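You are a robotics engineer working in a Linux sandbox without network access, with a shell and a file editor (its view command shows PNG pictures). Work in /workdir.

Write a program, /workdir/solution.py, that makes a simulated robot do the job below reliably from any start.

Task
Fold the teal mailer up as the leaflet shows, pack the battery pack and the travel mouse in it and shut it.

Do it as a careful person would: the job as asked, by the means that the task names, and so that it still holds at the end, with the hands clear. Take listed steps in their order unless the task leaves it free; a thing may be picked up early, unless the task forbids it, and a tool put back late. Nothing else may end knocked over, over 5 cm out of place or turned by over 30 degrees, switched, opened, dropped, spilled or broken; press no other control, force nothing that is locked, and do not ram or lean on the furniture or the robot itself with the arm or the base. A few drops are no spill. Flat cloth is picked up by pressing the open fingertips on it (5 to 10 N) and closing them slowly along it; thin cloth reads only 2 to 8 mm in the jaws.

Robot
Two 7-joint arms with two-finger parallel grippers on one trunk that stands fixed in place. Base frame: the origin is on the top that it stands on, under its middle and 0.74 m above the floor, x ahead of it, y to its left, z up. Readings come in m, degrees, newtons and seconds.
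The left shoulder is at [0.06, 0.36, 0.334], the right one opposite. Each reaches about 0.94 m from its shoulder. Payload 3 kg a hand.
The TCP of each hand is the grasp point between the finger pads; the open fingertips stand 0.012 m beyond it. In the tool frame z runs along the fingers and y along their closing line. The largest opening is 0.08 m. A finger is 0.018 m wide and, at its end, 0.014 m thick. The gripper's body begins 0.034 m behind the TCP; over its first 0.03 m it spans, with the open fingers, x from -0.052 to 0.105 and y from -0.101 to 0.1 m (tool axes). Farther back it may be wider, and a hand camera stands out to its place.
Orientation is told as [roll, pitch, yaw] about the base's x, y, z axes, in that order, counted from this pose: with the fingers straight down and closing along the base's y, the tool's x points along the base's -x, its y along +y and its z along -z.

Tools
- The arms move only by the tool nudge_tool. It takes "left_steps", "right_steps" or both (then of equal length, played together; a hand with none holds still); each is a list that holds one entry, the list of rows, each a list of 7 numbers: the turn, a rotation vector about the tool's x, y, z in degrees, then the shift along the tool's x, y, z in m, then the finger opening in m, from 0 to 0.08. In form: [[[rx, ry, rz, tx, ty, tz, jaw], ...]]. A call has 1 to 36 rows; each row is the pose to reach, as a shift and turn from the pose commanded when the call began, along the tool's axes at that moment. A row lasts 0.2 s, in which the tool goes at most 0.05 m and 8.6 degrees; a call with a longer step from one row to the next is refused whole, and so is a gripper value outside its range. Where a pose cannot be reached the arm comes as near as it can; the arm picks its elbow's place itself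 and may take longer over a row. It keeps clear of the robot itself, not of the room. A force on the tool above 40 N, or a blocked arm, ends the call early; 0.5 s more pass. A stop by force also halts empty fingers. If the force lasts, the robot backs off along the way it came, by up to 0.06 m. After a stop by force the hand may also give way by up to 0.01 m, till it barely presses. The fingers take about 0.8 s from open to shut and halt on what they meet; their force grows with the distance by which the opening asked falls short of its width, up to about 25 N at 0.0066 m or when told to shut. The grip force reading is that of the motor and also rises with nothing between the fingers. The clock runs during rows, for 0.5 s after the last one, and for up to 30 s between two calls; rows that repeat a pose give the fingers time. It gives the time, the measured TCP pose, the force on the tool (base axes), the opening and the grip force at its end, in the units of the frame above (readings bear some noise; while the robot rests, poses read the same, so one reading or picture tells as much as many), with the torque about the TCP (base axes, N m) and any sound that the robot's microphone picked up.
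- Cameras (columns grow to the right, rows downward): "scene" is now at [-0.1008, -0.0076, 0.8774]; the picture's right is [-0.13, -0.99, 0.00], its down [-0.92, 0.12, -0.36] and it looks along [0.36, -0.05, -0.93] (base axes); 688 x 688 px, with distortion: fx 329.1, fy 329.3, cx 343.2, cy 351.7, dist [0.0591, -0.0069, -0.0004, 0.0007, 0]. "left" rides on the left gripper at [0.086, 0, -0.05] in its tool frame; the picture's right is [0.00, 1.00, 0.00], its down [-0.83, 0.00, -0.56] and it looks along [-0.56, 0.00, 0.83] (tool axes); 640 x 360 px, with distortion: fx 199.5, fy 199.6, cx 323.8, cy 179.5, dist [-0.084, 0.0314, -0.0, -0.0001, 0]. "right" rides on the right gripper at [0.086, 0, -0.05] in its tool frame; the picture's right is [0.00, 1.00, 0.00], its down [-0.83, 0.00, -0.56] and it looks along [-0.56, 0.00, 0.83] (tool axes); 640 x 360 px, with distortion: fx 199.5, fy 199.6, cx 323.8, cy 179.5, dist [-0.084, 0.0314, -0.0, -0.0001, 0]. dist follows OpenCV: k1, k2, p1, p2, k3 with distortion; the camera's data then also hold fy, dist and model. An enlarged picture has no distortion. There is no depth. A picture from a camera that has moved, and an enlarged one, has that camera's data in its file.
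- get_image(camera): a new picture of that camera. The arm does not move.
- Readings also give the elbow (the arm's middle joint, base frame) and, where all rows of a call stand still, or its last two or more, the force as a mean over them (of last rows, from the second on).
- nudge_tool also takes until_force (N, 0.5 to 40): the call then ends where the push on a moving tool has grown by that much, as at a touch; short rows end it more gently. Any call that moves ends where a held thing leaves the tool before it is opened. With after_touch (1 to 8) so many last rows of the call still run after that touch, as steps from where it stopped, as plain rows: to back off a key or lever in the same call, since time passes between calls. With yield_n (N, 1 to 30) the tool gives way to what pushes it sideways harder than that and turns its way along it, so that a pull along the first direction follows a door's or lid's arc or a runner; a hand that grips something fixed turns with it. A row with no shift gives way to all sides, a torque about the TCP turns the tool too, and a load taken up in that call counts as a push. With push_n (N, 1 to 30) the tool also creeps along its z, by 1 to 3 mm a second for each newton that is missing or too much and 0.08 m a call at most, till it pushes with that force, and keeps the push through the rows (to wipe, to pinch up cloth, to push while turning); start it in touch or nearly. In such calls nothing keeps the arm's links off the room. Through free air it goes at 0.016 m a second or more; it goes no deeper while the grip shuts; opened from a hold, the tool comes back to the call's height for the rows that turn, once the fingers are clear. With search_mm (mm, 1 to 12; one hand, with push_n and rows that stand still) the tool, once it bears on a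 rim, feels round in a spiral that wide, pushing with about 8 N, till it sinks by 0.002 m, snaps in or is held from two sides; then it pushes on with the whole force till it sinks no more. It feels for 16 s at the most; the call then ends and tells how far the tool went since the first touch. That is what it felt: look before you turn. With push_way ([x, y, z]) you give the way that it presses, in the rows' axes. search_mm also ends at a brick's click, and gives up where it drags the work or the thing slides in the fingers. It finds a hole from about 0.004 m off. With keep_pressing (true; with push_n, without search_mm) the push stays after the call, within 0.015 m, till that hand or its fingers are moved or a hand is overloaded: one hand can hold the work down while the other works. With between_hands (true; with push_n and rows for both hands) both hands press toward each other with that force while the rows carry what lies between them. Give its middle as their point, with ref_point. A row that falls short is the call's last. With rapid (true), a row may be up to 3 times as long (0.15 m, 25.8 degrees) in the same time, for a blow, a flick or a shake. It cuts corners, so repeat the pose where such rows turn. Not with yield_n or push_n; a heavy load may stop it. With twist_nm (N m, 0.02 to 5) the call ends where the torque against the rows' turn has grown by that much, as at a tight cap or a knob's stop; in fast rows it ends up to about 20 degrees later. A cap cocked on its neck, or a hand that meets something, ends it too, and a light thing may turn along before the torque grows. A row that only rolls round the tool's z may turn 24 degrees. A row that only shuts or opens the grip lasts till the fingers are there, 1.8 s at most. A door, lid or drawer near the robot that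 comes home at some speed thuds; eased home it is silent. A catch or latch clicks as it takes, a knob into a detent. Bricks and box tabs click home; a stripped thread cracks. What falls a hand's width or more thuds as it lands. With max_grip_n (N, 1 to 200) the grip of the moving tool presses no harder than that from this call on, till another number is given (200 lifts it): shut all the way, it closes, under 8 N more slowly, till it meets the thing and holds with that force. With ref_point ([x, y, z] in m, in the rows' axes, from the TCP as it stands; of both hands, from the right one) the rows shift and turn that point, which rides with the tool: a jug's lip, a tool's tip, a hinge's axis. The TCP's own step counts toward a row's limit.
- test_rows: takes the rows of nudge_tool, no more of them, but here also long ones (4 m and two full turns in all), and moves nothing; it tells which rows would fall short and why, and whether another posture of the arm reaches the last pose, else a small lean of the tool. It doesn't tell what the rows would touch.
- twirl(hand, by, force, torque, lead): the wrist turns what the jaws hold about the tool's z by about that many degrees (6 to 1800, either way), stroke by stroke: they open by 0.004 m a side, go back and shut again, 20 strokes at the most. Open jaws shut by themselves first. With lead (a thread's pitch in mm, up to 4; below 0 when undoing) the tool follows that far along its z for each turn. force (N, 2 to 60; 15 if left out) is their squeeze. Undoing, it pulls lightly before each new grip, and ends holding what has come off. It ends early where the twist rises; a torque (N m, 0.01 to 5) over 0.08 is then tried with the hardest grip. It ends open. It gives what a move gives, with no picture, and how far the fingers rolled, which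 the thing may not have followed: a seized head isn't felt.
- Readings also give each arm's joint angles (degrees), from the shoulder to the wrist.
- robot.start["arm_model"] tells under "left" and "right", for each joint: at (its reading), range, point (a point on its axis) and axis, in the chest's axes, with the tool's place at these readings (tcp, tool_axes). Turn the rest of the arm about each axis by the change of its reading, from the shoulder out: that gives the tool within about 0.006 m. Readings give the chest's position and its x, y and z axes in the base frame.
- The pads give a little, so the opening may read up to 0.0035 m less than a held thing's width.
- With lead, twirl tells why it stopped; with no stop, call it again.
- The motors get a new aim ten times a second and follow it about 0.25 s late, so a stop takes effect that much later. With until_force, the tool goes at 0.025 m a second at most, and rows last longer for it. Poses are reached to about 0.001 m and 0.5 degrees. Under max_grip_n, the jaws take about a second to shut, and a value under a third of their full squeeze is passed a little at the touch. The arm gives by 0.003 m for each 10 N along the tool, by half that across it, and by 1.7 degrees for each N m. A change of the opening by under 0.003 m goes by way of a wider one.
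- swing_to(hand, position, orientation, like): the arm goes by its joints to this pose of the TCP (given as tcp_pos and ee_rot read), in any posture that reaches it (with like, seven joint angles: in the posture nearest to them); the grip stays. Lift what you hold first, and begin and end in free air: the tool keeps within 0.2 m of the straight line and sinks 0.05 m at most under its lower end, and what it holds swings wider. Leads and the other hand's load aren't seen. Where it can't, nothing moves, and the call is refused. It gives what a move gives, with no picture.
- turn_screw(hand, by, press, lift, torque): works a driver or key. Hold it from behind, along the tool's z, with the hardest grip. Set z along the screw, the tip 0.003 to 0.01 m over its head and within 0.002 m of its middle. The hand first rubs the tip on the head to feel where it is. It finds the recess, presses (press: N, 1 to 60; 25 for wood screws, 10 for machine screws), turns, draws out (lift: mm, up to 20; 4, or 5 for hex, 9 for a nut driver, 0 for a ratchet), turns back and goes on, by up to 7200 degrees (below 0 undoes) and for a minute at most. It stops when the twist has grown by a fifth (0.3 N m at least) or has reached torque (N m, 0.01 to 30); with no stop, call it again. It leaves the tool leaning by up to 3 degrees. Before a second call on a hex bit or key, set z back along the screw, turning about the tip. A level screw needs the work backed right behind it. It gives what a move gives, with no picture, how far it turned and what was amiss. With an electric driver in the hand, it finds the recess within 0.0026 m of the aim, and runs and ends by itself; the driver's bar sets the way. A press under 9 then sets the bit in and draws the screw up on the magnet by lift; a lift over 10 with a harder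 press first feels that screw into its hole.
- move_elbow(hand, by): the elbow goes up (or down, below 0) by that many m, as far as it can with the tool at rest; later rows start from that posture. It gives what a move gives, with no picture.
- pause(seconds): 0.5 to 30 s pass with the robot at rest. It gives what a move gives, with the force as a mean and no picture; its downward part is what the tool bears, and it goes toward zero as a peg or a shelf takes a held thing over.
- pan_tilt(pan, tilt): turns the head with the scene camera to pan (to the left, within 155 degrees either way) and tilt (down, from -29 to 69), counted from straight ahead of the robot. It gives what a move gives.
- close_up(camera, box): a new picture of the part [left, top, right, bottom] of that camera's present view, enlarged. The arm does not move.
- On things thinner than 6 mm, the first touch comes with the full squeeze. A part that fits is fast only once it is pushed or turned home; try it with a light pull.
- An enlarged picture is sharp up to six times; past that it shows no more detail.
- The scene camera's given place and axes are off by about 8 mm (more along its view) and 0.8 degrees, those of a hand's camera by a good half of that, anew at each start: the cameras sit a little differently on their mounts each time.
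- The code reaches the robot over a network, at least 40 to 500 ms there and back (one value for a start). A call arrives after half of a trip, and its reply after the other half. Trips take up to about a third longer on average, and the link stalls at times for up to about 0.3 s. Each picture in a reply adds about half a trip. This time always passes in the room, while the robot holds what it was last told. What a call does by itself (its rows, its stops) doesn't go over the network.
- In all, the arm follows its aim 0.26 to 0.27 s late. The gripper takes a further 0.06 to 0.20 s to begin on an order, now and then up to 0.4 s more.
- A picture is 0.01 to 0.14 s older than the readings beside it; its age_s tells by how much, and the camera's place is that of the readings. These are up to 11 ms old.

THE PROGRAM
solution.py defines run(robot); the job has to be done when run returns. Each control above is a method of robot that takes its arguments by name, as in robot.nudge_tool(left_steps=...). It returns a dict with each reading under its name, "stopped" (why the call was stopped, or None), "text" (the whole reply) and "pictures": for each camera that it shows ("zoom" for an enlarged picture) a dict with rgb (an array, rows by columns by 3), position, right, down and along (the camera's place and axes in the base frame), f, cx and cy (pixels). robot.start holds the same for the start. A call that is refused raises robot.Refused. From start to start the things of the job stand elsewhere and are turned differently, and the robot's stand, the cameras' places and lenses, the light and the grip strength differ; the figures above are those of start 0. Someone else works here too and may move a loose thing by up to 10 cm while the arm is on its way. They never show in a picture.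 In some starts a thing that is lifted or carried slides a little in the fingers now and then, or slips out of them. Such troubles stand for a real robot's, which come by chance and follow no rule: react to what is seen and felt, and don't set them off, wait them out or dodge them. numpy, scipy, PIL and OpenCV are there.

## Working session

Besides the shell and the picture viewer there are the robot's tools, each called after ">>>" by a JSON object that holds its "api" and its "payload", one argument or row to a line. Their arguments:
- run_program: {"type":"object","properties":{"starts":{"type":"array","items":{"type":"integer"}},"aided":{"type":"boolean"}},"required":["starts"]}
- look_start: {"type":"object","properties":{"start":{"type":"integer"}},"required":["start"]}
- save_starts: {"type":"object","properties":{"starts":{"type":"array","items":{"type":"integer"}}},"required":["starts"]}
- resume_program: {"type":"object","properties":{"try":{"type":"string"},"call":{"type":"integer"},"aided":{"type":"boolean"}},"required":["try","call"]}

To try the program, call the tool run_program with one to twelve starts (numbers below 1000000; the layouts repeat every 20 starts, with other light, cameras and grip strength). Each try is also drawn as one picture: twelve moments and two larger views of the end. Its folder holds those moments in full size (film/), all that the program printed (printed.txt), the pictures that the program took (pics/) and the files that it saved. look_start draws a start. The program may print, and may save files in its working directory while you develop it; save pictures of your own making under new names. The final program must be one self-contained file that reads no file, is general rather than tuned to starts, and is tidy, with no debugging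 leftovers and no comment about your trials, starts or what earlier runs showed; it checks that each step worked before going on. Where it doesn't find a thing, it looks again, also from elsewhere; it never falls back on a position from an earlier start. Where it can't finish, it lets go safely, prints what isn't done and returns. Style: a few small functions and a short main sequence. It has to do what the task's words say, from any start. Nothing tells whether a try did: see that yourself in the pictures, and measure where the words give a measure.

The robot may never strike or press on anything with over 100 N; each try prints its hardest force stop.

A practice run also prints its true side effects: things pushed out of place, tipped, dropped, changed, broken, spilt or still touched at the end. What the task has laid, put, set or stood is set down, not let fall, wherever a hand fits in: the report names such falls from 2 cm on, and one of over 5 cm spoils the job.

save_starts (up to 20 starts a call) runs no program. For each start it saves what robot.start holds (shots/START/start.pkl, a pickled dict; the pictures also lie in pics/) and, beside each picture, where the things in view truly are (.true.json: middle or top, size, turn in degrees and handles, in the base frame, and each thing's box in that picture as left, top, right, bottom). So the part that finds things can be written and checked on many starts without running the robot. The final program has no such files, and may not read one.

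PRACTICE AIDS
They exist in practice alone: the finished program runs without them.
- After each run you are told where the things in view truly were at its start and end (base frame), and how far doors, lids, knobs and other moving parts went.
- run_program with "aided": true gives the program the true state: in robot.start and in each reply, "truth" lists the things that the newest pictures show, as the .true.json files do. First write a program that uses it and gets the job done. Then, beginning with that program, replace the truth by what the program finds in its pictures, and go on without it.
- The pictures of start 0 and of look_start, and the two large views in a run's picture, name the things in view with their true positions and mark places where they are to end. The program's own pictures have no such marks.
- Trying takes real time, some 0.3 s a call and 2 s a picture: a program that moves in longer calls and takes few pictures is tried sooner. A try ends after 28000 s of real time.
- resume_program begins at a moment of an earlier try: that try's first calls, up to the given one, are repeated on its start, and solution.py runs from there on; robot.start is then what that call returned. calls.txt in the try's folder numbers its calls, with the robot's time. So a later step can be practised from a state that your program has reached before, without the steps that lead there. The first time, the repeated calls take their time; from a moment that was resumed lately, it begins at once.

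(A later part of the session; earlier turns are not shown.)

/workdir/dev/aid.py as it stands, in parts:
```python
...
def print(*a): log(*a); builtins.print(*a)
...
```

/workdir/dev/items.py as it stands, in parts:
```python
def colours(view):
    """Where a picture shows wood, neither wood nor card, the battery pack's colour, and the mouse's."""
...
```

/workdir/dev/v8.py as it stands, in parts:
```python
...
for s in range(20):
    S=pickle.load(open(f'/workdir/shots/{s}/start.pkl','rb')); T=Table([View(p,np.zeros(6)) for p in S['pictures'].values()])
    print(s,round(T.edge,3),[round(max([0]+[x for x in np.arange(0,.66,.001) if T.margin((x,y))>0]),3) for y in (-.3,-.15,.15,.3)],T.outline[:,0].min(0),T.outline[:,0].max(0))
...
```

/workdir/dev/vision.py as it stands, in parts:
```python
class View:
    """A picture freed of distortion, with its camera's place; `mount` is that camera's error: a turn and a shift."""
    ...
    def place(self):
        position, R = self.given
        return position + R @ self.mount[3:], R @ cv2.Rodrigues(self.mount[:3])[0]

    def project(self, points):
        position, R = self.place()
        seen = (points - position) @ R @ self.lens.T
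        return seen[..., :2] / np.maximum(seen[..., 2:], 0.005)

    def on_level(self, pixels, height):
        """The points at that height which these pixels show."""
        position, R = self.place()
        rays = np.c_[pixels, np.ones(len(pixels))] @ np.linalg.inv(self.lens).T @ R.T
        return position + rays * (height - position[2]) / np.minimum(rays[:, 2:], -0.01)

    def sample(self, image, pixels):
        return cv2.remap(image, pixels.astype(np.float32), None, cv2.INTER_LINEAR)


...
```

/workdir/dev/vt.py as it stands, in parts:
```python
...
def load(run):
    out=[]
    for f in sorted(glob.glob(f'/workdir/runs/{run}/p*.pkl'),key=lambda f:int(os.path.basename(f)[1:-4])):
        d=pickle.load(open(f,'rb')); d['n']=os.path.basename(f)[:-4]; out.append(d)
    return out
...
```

```bash
cd /workdir; python - <<'E'
import json
for s in (6,14,0):
    import glob
    f=glob.glob(f'shots/{s}/**/*scene*.true.json',recursive=True)
    d=json.load(open(f[0]))
    print(s,type(d),list(d.keys()) if isinstance(d,dict) else '')
    L=d if isinstance(d,list) else d.get('things',d)
    for t in (L if isinstance(L,list) else L.values()):
        if isinstance(t,dict) and 'name' in t and ('teal mailer ' not in t['name']): print('   ',{k:v for k,v in t.items() if k!='box'})
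E
```

```text
6 <class 'dict'> ['time_s', 'things']
    {'name': 'teal mailer', 'centre': [0.138, -0.151, 0.002], 'size': [0.181, 0.108, 0.003], 'yaw': -74.0, 'tilt': 0, 'foot_top_z': [0.0, 0.003]}
    {'name': 'battery pack', 'centre': [0.279, -0.453, 0.008], 'size': [0.054, 0.032, 0.016], 'yaw': -140.0, 'tilt': 0, 'foot_top_z': [0.0, 0.016]}
    {'name': 'travel mouse', 'centre': [0.115, 0.177, 0.013], 'size': [0.052, 0.087, 0.026], 'yaw': -86.0, 'tilt': 0, 'foot_top_z': [0.0, 0.026]}
    {'name': 'keypad leaflet', 'centre': [0.639, -0.19, 0.133], 'size': [0.42, 0.193, 0.265], 'yaw': -90.0, 'tilt': 0, 'foot_top_z': [0.0, 0.265]}
    {'name': 'mailer leaflet', 'centre': [0.639, 0.24, 0.133], 'size': [0.42, 0.193, 0.265], 'yaw': -90.0, 'tilt': 0, 'foot_top_z': [0.0, 0.265]}
14 <class 'dict'> ['time_s', 'things']
    {'name': 'teal mailer', 'centre': [0.029, -0.159, 0.002], 'size': [0.181, 0.108, 0.003], 'yaw': -91.0, 'tilt': 0, 'foot_top_z': [0.0, 0.003]}
    {'name': 'battery pack', 'centre': [0.305, -0.357, 0.008], 'size': [0.054, 0.032, 0.016], 'yaw': 94.0, 'tilt': 0, 'foot_top_z': [0.0, 0.016]}
    {'name': 'travel mouse', 'centre': [0.238, 0.229, 0.013], 'size': [0.052, 0.087, 0.026], 'yaw': -172.0, 'tilt': 0, 'foot_top_z': [0.0, 0.026]}
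    {'name': 'keypad leaflet', 'centre': [0.639, -0.19, 0.133], 'size': [0.42, 0.193, 0.265], 'yaw': -90.0, 'tilt': 0, 'foot_top_z': [0.0, 0.265]}
    {'name': 'trackball leaflet', 'centre': [0.639, -0.62, 0.133], 'size': [0.42, 0.193, 0.265], 'yaw': -90.0, 'tilt': 0, 'foot_top_z': [0.0, 0.265]}
    {'name': 'mailer leaflet', 'centre': [0.642, 0.249, 0.133], 'size': [0.42, 0.193, 0.265], 'yaw': -92.0, 'tilt': 0, 'foot_top_z': [0.0, 0.265]}
0 <class 'dict'> ['time_s', 'things']
    {'name': 'teal mailer', 'centre': [0.306, -0.037, 0.002], 'size': [0.181, 0.108, 0.003], 'yaw': 110.0, 'tilt': 0, 'foot_top_z': [0.0, 0.003]}
    {'name': 'battery pack', 'centre': [0.272, 0.32, 0.008], 'size': [0.054, 0.032, 0.016], 'yaw': -108.0, 'tilt': 0, 'foot_top_z': [0.0, 0.016]}
    {'name': 'travel mouse', 'centre': [0.305, -0.38, 0.013], 'size': [0.052, 0.087, 0.026], 'yaw': 96.0, 'tilt': 0, 'foot_top_z': [0.0, 0.026]}
```

```bash
cd /workdir; python - <<'E'
from PIL import Image
import glob
a=[Image.open(f).convert('RGB') for f in ('shots/6/pics/000_scene.png' if glob.glob('shots/6/pics/000_scene.png') else glob.glob('shots/6/**/*scene.png',recursive=True)[0], glob.glob('shots/14/**/*scene.png',recursive=True)[0])]
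m=Image.new('RGB',(1376,688+360))
m.paste(a[0],(0,0)); m.paste(a[1],(688,0))
m.paste(Image.open(glob.glob('shots/6/**/*left.png',recursive=True)[0]).convert('RGB'),(0,688))
m.paste(Image.open(glob.glob('shots/14/**/*left.png',recursive=True)[0]).convert('RGB'),(688,688))
m.save('pics/m.png')
E
```

```text
(no output)
```

View /workdir/pics/m.png

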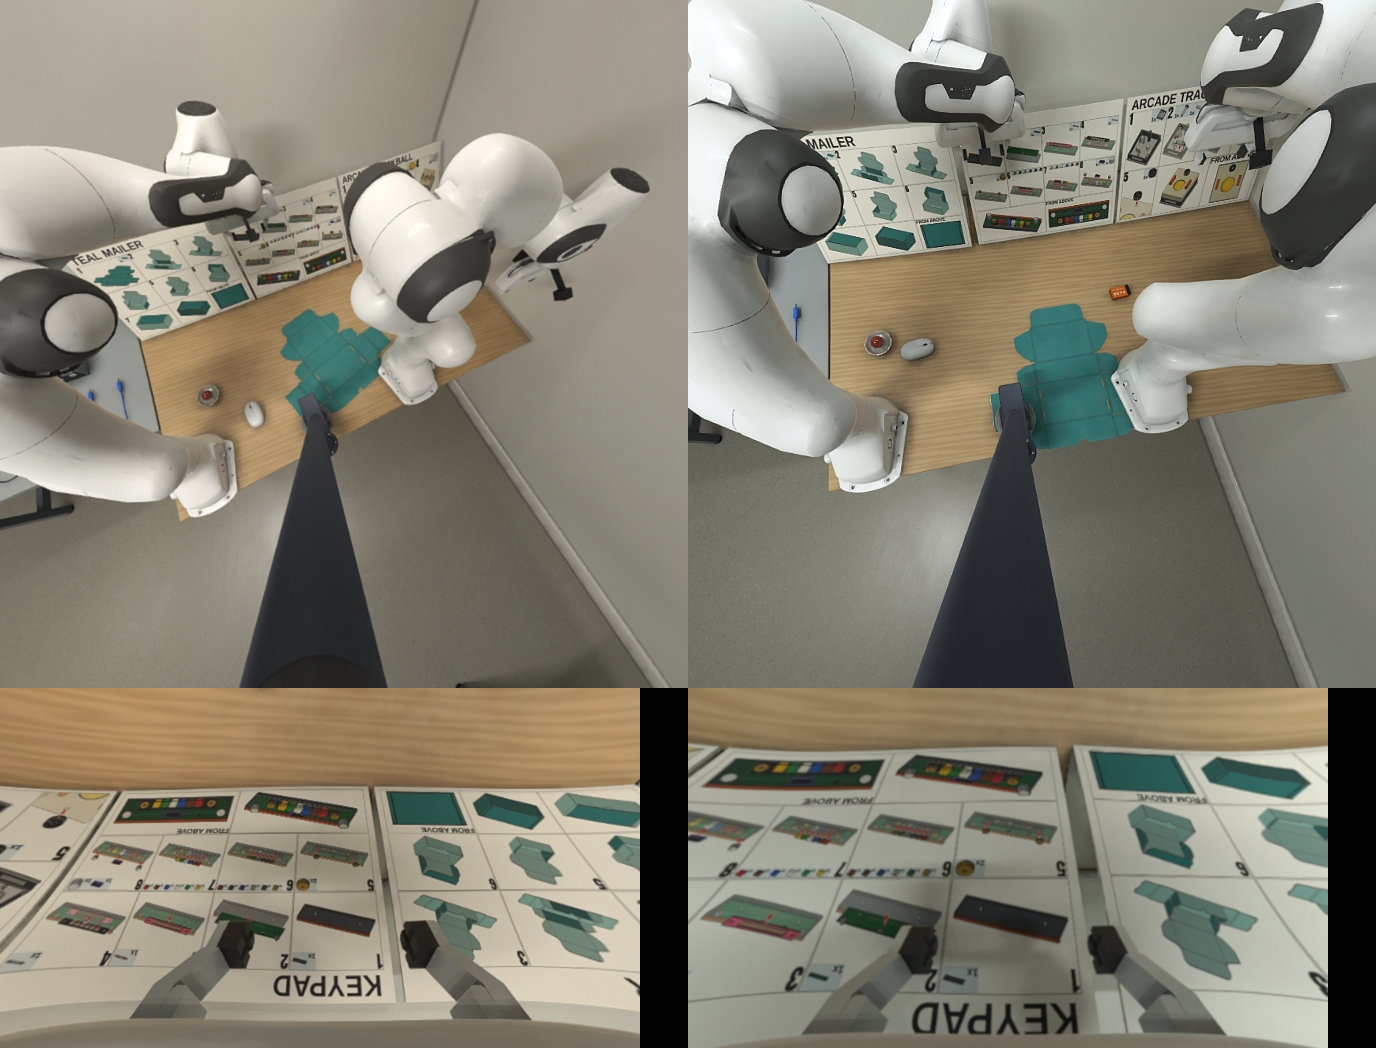

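```bash
cd /workdir; sed -n 1,135p dev/steps_old2.py
```

```text
# The mailer's measures in mm: x along its length, y towards the lid, from the middle of its floor.
CARD = 3.0
HALF_DEEP = 54.0         # front and back wall creases
WALL = 58.3              # height of the front wall
EAR_CREASE, EAR = 87.5, 50.3
SIDE_CREASE, OUTER, WALL_TOP, INNER, TAB = 90.7, 59.3, 6.5, 57.8, 3.0
LID_END = 217.0          # from the back wall's crease to the end of the tuck
TOE = (-HALF_WIDE, 0, TIP)   # the edge of the shut fingertips that faces away from the camera
HOVER = 0.10
PIVOT = np.array([0.37, 0.0, 0.0])     # where the blank is turned round
NEAREST = 0.325          # a wrist any closer to its own base than this is cramped
BACK, LID, TUCK = 59.0, 105.0, 53.0
WING_CREASE = 80.0
HINGE = (60.0, 60.2)     # y and z of the lid's crease once the walls are up
RIM = OUTER + CARD       # height of the finished side walls
# What is to be packed: its size, how high over the table it is gripped, and its place along the mailer.
Kind = namedtuple("Kind", "name length width height low place")
Grasp = namedtuple("Grasp", "hand pose width lean")
BATTERY, MOUSE = Kind("battery pack", 54, 32, 16, 6.5, 33), Kind("travel mouse", 87, 52, 26, 9, -22)


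def work_place(edge, hand=None):
    """Where the mailer is worked on: its lid out over the table's edge, the end for that hand turned forward."""
    side = np.sign(SHOULDER[hand][1]) if hand else 0
    return Frame((min(edge - 0.068, 0.38 if hand else 0.40), 0.065 * side), -90 - 35 * side)


def landing(pose):
    """The way straight down to just above a pose, slowing as it gets near."""
    return [shifted(pose, Z * height * MM) for height in (70, 48, 33, 23, 16, 11, 7, 4)]


def raised(hand, pose, by):
    """A pose higher up, moved away from the arm's base as far as the elbow needs it."""
    away = (pose[0] - pose[1][:, 2] * 0.21 - SHOULDER[hand]) * (1, 1, 0)
    return shifted(pose, Z * by + unit(away) * max(0.0, NEAREST + 0.015 - np.linalg.norm(away)))


def bring(rig, hand, pose, start=np.zeros(3)):
    """Take a hand from wherever it is to just above a pose, coming in from the side if asked."""
    rig.swing(hand, raised(hand, shifted(pose, start), HOVER))
    rig.go(hand, *landing(pose))


def withdraw(rig, *hands, height=0.16):
    rig.move({h: [shifted(rig.pose(h), Z * 0.02), raised(h, rig.pose(h), max(0.02, height - rig.pose(h)[0][2]))]
              for h in hands})


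def stand_by(rig, *hands):
    for hand in hands:
        side = np.sign(SHOULDER[hand][1])
        rig.swing(hand, (np.array([0.42, 0.36 * side, 0.24]), axes(Z, turn(Z, 45 * side) @ X)))


def hold_down(rig, hand, newtons=25, draw=np.zeros(3)):
    """Bear down on what is just below, draw it aside if asked, and stay pressing."""
    rig.push(hand, -Z, 8, 1.2)
    rig.go(hand, *[shifted(rig.aim(hand), draw * min(1, row / 4)) for row in range(7)],
           push_way=-Z, push_n=newtons, keep_pressing=True)


def on_flap(crease, out, angle, reach):
    """The point of a flap's outer face that far from its crease, with the flap raised by that angle."""
    along, outward = out * cos(angle) + Z * sin(angle), out * sin(angle) - Z * cos(angle)
    return crease + (Z * CARD / 2 + along * reach + outward * CARD / 2) * MM


class Flap:
    """A short flap that lies flat, and where the shut fingertips go, by its angle, to fold it."""

    def __init__(self, crease, out, length, aside):
        self.crease, self.out, self.length, self.aside = crease, out, length, aside

    def at_edge(self, at, gap=0.0):
        R = leaning(axes(Z, self.out), (self.aside, np.interp(at, [4, 9], [0, 16])),
                    (self.out, np.interp(at, [8, 20], [0, 12])))
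        return (*placed(on_flap(self.crease, self.out, at, self.length + gap), R, TOE), 0.0)

    def under(self, at, lowest=4.6, aside=8, lean=12):
        R = leaning(axes(Z, self.out), (self.aside, np.interp(at, [20, 50], [0, aside])), (self.out, lean))
        edge = on_flap(self.crease, self.out, at, self.length)
        overlap = min(np.interp(at, [25, 50], [7, 11]), edge[2] / MM - lowest) * MM
        toe = edge - (Z * cos(lean) + self.out * sin(lean)) * overlap
        if at >= 90 - lean:
            toe = on_flap(self.crease, self.out, at, self.length - 11)
        return (*placed(toe, R, TOE), 0.0)


def lift_from_table(rig, hand, flap, push):
    """Raise a flap's edge by friction till its crease takes a set, then get the fingertips under it."""
    height = 1.6 * MM
    rig.go(hand, shifted(flap.at_edge(0, 12), Z * height), shifted(flap.at_edge(0, 8), Z * height), step=0.0015)
    height += 1.1 * MM + TIP - rig.pose(hand)[0][2]
    trace('near', rig, hand)
    rig.go(hand, shifted(flap.at_edge(0, 3), Z * height), step=0.001)
    rig.push(hand, -flap.out, push)
    trace('push', rig, hand)
    slip = rig.aim(hand)[0] - flap.at_edge(0)[0]
    angles = (0, 1, 2, 3, *np.arange(4, 9.5, 0.5), 10.5, 12, 14, 16, 18, *range(20, 45, 3))
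    rig.go(hand, *[shifted(flap.at_edge(at, -min(at / 15, 0.6)), slip) for at in angles], push_way=-flap.out, push_n=push)
    trace('lifted', rig, hand)
    before = shifted(flap.under(15, aside=0), flap.out * 0.008)
    rig.go(hand, shifted(rig.pose(hand), flap.out * 0.022), shifted(before, Z * 0.008), before, step=0.008)
    return rig.go(hand, *[flap.under(at, aside=0) for at in (15, 20, 25, 30)], until_force=14)


def lift_overhang(rig, hand, flap):
    """Raise a flap whose edge sticks out beyond the table."""
    start = flap.under(0, -7)
    rig.go(hand, shifted(start, flap.out * 0.008), shifted(start, flap.out * 0.003), step=0.003)
    rig.push(hand, -flap.out, 5, 1.6)
    trace('push', rig, hand)
    slip = rig.aim(hand)[0] - start[0]
    rig.go(hand, *[shifted(flap.under(at, -7), slip) for at in range(2, 22, 2)], push_way=-flap.out, push_n=5)
    trace('lifted', rig, hand)


def raise_front_wall(rig, box):
    """Bend the front wall up where the blank lies, far enough to be gripped."""
    holder = "left" if box.origin[1] > 0.1 else "right"
    worker, s = other(holder), -box.side(holder)
    crease = box.at(50 * s, -HALF_DEEP)
    far = np.linalg.norm((crease - box.y * WALL * MM - SHOULDER[worker])[:2]) > 0.5
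    flap = Flap(crease, -box.y, WALL, s * box.x if far else -s * box.x)
    spot = box.at(50 * s, 30, CARD)
    away = (spot - SHOULDER[holder]) * (1, 1, 0)
    spare = np.linalg.norm(away) - NEAREST
    cramped = max(0, -3 - spare * 280)
    R = leaning(axes(Z, box.y), (away, cramped), (box.y, np.clip(spare * 250, 0, 10)))
    bring(rig, holder, (*standing(spot, R), 0.0))
    hold_down(rig, holder)
    bring(rig, worker, flap.at_edge(0, 12), flap.out * 0.08)
    if lift_from_table(rig, worker, flap, 12):
```

```bash
cd /workdir; cat dev/dry.py dev/mock.py dev/d5.py dev/x1.py dev/ed.py dev/show.sh dev/mont.py; cat dev/kin.py | head -50
```

```text
import sys; sys.path.insert(0,'/workdir/dev')
from mock import Mock
exec(''.join(open('/workdir/dev/%s.py'%f).read() for f in ('head','base','vision','items','steps','job')))
def trace(*a,**k): pass
peek=note=trace
m=Mock(); rig=Rig(m); Rig.holds=lambda s,h,t: s.jaw[h]==0 and s.pose(h)[0][2]<.235
class FT:
    def __init__(s,e): s.edge=e
    def margin(s,p): return min(s.edge-p[0],.54-p[1],p[1]+.66)
class FE(Eyes):
    def view(s,c): return None
    def look(s,*ch):
        if 'front wall' in ch and s.mailer['front wall']>50: s.mailer['front wall']=88
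        return s.mailer.frame()
    def find(s,k): return ITEMS[k]
    def is_packed(s,k): return k in PACKED
ITEMS={}; PACKED=set(); CUR=[None]
def spot_item(v,k,t): CUR[0]=k; return 1,ITEMS[k]
_si,_li,_dr=shift_item,lay_in,drag
def shift_item(rig,item,g,goal):
    _si(rig,item,g,goal); b=SHOULDER[g.hand]; ITEMS[CUR[0]]=Frame(goal,item.yaw+heading(goal-b)-heading(item.origin-b)); print('  shift',CUR[0].name,g.hand,g.lean,goal.round(3))
def lay_in(rig,box,g,k): _li(rig,box,g,k); PACKED.add(k)
def drag(rig,box,by): _dr(rig,box,by); eyes.mailer.put(Frame(box.origin+by*.75,box.yaw))
_ss=seat_tabs
def seat_tabs(*a):
    try: _ss(*a)
    except Trouble: pass
eyes=FE(rig)
exec(open(sys.argv[1]).read())
"""Kinematic dry run: follows the rows with IK, no physics."""
import sys,pickle,numpy as np
sys.path.insert(0,'/workdir/dev')
from kin import *
D=np.diag([-1.,1,-1])
class Mock:
    class Refused(Exception): pass
    def __init__(s):
        s.q={'left':np.array([1.7,-9.6,17.4,137.3,3.6,51.9,16.6]),'right':np.array([.4,-7.6,.9,130.5,.1,57.1,1.3])}
        s.T={h:fk(h,s.q[h])[:2] for h in s.q}; s.jaw={h:.08 for h in s.q}; s.t=0; s.log=[]; s.n=0; s.start=dict(s.reply(),arm_model=AM,**{'chest position':CH}); s.frames=[]
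    def reply(s):
        r={'stopped':None,'text':'','time_s':s.t,'pictures':{}}
        for h in s.q:
            p,R=s.T[h]; r[h+'_tcp_pos']=p.round(4).tolist(); r[h+'_ee_rot']=Rot.from_matrix(R@D).as_euler('xyz',degrees=True).tolist()
            r[h+'_contact_force']=np.random.randn(3)*0 if not getattr(s,'paused',0)%2==0 else -s.T[h][1][:,0]*-5; r[h+'_finger_gap']=s.jaw[h]; r[h+'_joint angles']=s.q[h].tolist(); r[h+'_grip_force']=0
        return r
    def to(s,h,p,R,q0=None):
        q0=s.q[h] if q0 is None else q0; home=np.array(q0,float)
        q,e=ik(h,p,R,q0,it=80,pull=.03,home=home); s.q[h]=q; s.T[h]=(p,R); s.log.append((h,q,e,fk(h,q)[2][3]))
    def nudge_tool(s,left_steps=None,right_steps=None,**k):
        T0=dict(s.T); n=len((left_steps or right_steps)[0]); s.n+=1
        for i in range(n):
            for h,st in(('left',left_steps),('right',right_steps)):
                if st:
                    r=st[0][i];p,R=T0[h]; s.to(h,p+R@r[3:6],R@rv(np.radians(r[:3]))); s.jaw[h]=r[6]
            s.frames.append((dict(s.T),dict(s.jaw),dict(s.q)))
        s.t+=n*.2+.7; return s.reply()
    def swing_to(s,hand,position,orientation,like):
        s.to(hand,np.array(position),Rot.from_euler('xyz',orientation,degrees=True).as_matrix()@D,like); s.t+=3; s.n+=1
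        s.frames.append((dict(s.T),dict(s.jaw),dict(s.q))); return s.reply()
    def pause(s,seconds): s.paused=getattr(s,'paused',0)+(seconds<2); s.t+=seconds; s.n+=1; return s.reply()
    def report(s,tag):
        out=f'{tag:10s} t{s.t:4.0f} n{s.n}'
        for h in s.q:
            L=[l for l in s.log if l[0]==h]
            if not L: continue
            Q=np.array([l[1] for l in L]); E=np.array([l[3] for l in L])
            out+=f" | {h[0]} err{max(l[2] for l in L)*1e3:.0f} q4<{Q[:,3].max():.0f} q5 {Q[:,4].min():.0f}..{Q[:,4].max():.0f} q6 {Q[:,5].min():.0f}..{Q[:,5].max():.0f} q7 {Q[:,6].min():.0f}..{Q[:,6].max():.0f} ey{np.abs(E[:,1]).max():.2f}"
        out+=f' gap{min([hand_gap(f) for f in s.frames[::2]]+[1])*1e3:.0f}'
        print(out); s.log=[]; s.frames=[]
# hand as a point cloud (tool axes, mm above the tips)
def box_pts(x0,x1,y0,y1,z0,z1,n=12):
    g=[np.linspace(a,b,max(2,int((b-a)/n)+1)) for a,b in((x0,x1),(y0,y1),(z0,z1))]
    P=np.stack(np.meshgrid(*g),-1).reshape(-1,3); return P[(np.isin(P[:,0],(x0,x1)))|(np.isin(P[:,1],(y0,y1)))|(np.isin(P[:,2],(z0,z1)))]
def cyl(r,z0,z1): return np.array([[r*np.cos(a),r*np.sin(a),z] for a in np.arange(0,6.28,.3) for z in np.arange(z0,z1+1,15)])
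BODY=np.vstack([box_pts(-23,23,-100,100,46,120),box_pts(-52,-30,-17,17,54,95),box_pts(73,105,-13,13,56,90),np.linspace([28,0,103],[80,0,78],6),cyl(44,115,250)])
def cloud(T,jaw):
    j=jaw*500; P=np.vstack([BODY]+[box_pts(-9,9,*sorted((s*j,s*(j+14.5))),0,16,7) for s in(1,-1)]+[box_pts(-9,9,*sorted((s*(j+8),s*(j+27))),30,46,7) for s in(1,-1)])
    return T[0]+(P*[1,1,-1]+[0,0,12.3])@T[1].T*1e-3
from scipy.spatial import cKDTree
def hand_gap(f):
    T,j,q=f
    if np.linalg.norm(T['left'][0]-T['right'][0])>.4: return 1
    return cKDTree(cloud(T['left'],j['left'])).query(cloud(T['right'],j['right']))[0].min()
eyes.table=FT(.428); eyes.mailer.put(Frame((.213,-.109),78)); ITEMS.update({BATTERY:Frame((.313,.149),-175),MOUSE:Frame((.255,-.48),186)})
rig.stand_by(*HANDS)
for name,stage in STAGES[1:]:
    stage(rig,eyes); m.report(name[:10])
give_up(rig)

def run(robot):
    AIDED[0]=True; rig=Rig(Spy(robot)); rig.jaw['left']=0.0
    def tb():
        r=rig.robot.get_image(camera='right'); return true_box(r),angles(r['truth'])
    box,A=tb(); print(A); holder='right'
    rig.push('left', -Z, 7, keep_pressing=True)
    rig.go(holder, shifted(rig.pose(holder), Z * 0.01), shifted(rig.pose(holder), Z * 0.07), step=0.016)
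    for x in (92,90.5,89,87.5,86,84.5,83,94):
        box,A=tb(); e=A['right back ear']; ex=88+24*cos(e)
        rest = on_top(box, holder, x+ex-89.5, 33, 58, 1, 15, 12)
        rig.go(holder, shifted(rest, Z * 0.016 - box.y * 0.015), shifted(rest, Z * 0.008), shifted(rest, Z * 0.004), step=0.012)
        o=''
        for n in (8,14,22):
            rig.push(holder,-Z,n,1.4); p,R=rig.pose(holder); inner=-np.sign(R[:,1]@box.x)
            o+=' %s'%box.local(p+R@[-HALF_WIDE,inner*.047,TIP]).round(1)
        b,A=tb(); o+=' F%s ear %.0f>%.0f BW%.0f'%((rig.force(holder)@box.R).round(1),e,A['right back ear'],A['back wall'])
        rig.go(holder,shifted(rig.pose(holder),Z*.012),step=.004); o+=' up F%.1f'%rig.force(holder)[2]
        print(x,o)
import re
class F:
    def __init__(s,n): s.n='/workdir/dev/%s.py'%n; s.t=open(s.n).read()
    def __enter__(s): return s
    def __exit__(s,e,*a):
        if not e: open(s.n,'w').write(s.t)
    def sub(s,a,b):
        assert s.t.count(a)==1,(s.t.count(a),a)
        s.t=s.t.replace(a,b)
    def put(s,name,new):
        m=re.search(r'^def %s\(.*?(?=\n\n\n\S|\n?\Z)'%name,s.t,re.S|re.M); assert m,name
        s.t=s.t[:m.start()]+new.strip('\n')+s.t[m.end():] if new else s.t[:m.start()-3]+s.t[m.end():]
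sed 's/ q\[/ q[/; s/ 0\.002\] / /; s/  */ /g; s/, /,/g; s/tilt0//; s/the commanded pose is now.*//' $(ls runs/$1/log.txt runs/$1/printed.txt 2>/dev/null) | grep -v "^{" | cut -c1-${2:-150}
import sys,glob,os
from PIL import Image,ImageDraw
# mont.py cols width names... (names relative to newest run unless they hold a slash)
cols,w=int(sys.argv[1]),int(sys.argv[2]); d=os.environ.get('D') or sorted(glob.glob('/workdir/runs/*'),key=lambda s:int(os.path.basename(s).split('_')[0]))[-1]
fs=[]
for n in sys.argv[3:]: fs+=sorted(glob.glob(n if n.startswith(('/','runs')) else f'{d}/{n}'+('' if n.endswith('.png') else '.png')))
ims=[Image.open(f).convert('RGB') for f in fs]; ims=[i.resize((w,int(i.height*w/i.width)),Image.LANCZOS) for i in ims]
rows=[ims[i:i+cols] for i in range(0,len(ims),cols)]
W=Image.new('RGB',(w*cols,sum(max(i.height for i in r) for r in rows))); y=0;k=0
for r in rows:
    for j,i in enumerate(r):
        ImageDraw.Draw(i).text((4,2),os.path.basename(fs[k]),fill=(255,255,0)); k+=1; W.paste(i,(j*w,y))
    y+=max(i.height for i in r)
W.save('/workdir/pics/m.png')
import numpy as np,pickle
from scipy.spatial.transform import Rotation as Rot
AM=pickle.load(open('/workdir/shots/5/start.pkl','rb'))['arm_model']
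CH=np.array([0,0,.334])
def rv(v):
    a=np.linalg.norm(v)
    if a<1e-12: return np.eye(3)
    k=v/a;K=np.array([[0,-k[2],k[1]],[k[2],0,-k[0]],[-k[1],k[0],0]]);return np.eye(3)+np.sin(a)*K+(1-np.cos(a))*K@K
def fk(h,q):
    m=AM[h];R=np.eye(3);t=np.zeros(3);P=[];A=[]
    for i in range(7):
        p=np.array(m['point'][i]);a=np.array(m['axis'][i]);a=a/np.linalg.norm(a)
        P.append(R@p+t+CH);A.append(R@a)
        Ri=rv(a*np.radians(q[i]-m['at'][i]));t=R@(p-Ri@p)+t;R=R@Ri
    return R@m['tcp']+t+CH,R@np.array(m['tool_axes']).T,np.array(P),np.array(A)
def ik(h,p,R,q0,it=60,pull=0.,home=None):
    rg=np.array(AM[h]['range']);lo,hi=rg[:,0]+1,rg[:,1]-1;q=np.array(q0,float)
    for k in range(it):
        x,Q,P,A=fk(h,q);e=np.r_[p-x,.3*Rot.from_matrix(R@Q.T).as_rotvec()]
        if np.linalg.norm(e)<2e-4 and (not pull or k>8): break
        J=np.vstack([np.cross(A,x-P).T,.3*A.T]);n=np.linalg.norm(e);e=e*min(1,.08/n)
        w=np.ones(7)
        for _ in range(3):
            Jw=J*w;G=Jw.T@np.linalg.inv(Jw@Jw.T+1e-5*np.eye(6));d=w*(G@e)
            if pull: z=np.radians(home-q)*pull*w;d+=z-w*(G@(J@z))
            qn=q+np.degrees(d);bad=((qn<lo)|(qn>hi))&(w>0)
            if not bad.any():break
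            w[bad]=0
        q=np.clip(qn,lo,hi)
    x,Q,P,A=fk(h,q)
    return q,np.linalg.norm(p-x)+.3*np.linalg.norm(Rot.from_matrix(R@Q.T).as_rotvec())
def margin(h,q):
    rg=np.array(AM[h]['range']);return np.minimum(q-rg[:,0],rg[:,1]-q)
def sols(h,p,R,n=30,seed=0):
    g=np.random.default_rng(seed);out=[]
    for i in range(n):
        q0=np.array([0,10,0,140,0,30,-45.])+g.normal(size=7)*[50,25,50,15,70,25,80]
        rg=np.array(AM[h]['range']);q,e=ik(h,p,R,np.clip(q0,rg[:,0]+5,rg[:,1]-5))
        if e<1e-3: out.append(q)
    return out
```

```bash
cd /workdir; sed -n 135,150p dev/steps_old2.py; cat > /tmp/l.py <<'E'
import pickle,sys
exec(''.join(open('/workdir/dev/%s.py'%f).read() for f in ('head','base','vision','items')))
from PIL import Image
ims=[]
for s in (6,14):
    st=pickle.load(open(f'/workdir/shots/{s}/start.pkl','rb'))
    v=View(st['pictures']['left'],np.zeros(6)); print(s,v.place()[0].round(3),st['left_tcp_pos'],st['left_ee_rot'])
    c=colours(v).wood
    for col in (120,320,520):
        r=np.flatnonzero(c[:,col]>.5); r=r[r<170].max(); print(col,r,v.on_level(np.array([[col,r+.5]]),0).round(4))
    v=View(st['pictures']['scene'],np.zeros(6))
    g=np.moveaxis(np.mgrid[0.75:-0.2:-.0015,0.6:-0.9:-.0015,0:1][...,0],0,2)
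    im=v.sample(v.rgb,v.project(g)).astype(np.uint8).copy()
    for x in np.arange(-.1,.71,.1): cv2.line(im,(0,int((.75-x)/.0015)),(999,int((.75-x)/.0015)),(255,255,0),1) if 0 else cv2.putText(im,'%.1f-'%x,(0,int((.75-x)/.0015)+4),0,.45,(255,255,0))
    for y in np.arange(-.8,.51,.1): cv2.putText(im,'|%.1f'%y,(int((.6-y)/.0015)-2,14),0,.45,(255,0,0))
    ims.append(im)
Image.fromarray(np.vstack(ims)).save('/workdir/pics/m.png')
E
python /tmp/l.py
```

```text
    if lift_from_table(rig, worker, flap, 12):
        way = [flap.under(at, aside=0, lean=np.interp(at, [45, 100], [12, 35])) for at in np.linspace(36, 110 - cramped, 13)]
        rig.go(worker, *way)
        trace('folded', rig, worker); peek(rig, worker)
        rig.go(worker, *way[-3:0:-2])
    withdraw(rig, worker, holder)


def crease_front_wall(rig, box, hand):
    """Fold the front wall far over and keep it there, so that it springs back to upright."""
    flap = Flap(box.at(32 * box.side(hand), -HALF_DEEP), -box.y, WALL, box.x)
    way = [flap.under(at, aside=0, lean=np.interp(at, [60, 140], [-12, 14])) for at in np.linspace(45, 151, 19)]
    before = shifted(way[0], flap.out * 0.012)
    rig.swing(hand, raised(hand, before, HOVER))
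    rig.go(hand, *landing(before)[:4], before, *way)
    trace('folded', rig, hand); peek(rig, hand)
6 [ 0.471 -0.05   0.344] [0.5576, -0.0498, 0.2929] [0.0, 0.0, 0.0]
120 168 [[ 0.6772 -0.4584  0.    ]]
320 168 [[ 0.6775 -0.0571  0.    ]]
520 94 [[0.5384 0.2677 0.    ]]
14 [ 0.528 -0.036  0.298] [0.6152, -0.0365, 0.2469] [0.0, 0.0, 0.0]
120 53 [[ 0.539  -0.2937  0.    ]]
320 98 [[ 0.5924 -0.0414  0.    ]]
520 52 [[0.537  0.2111 0.    ]]
```

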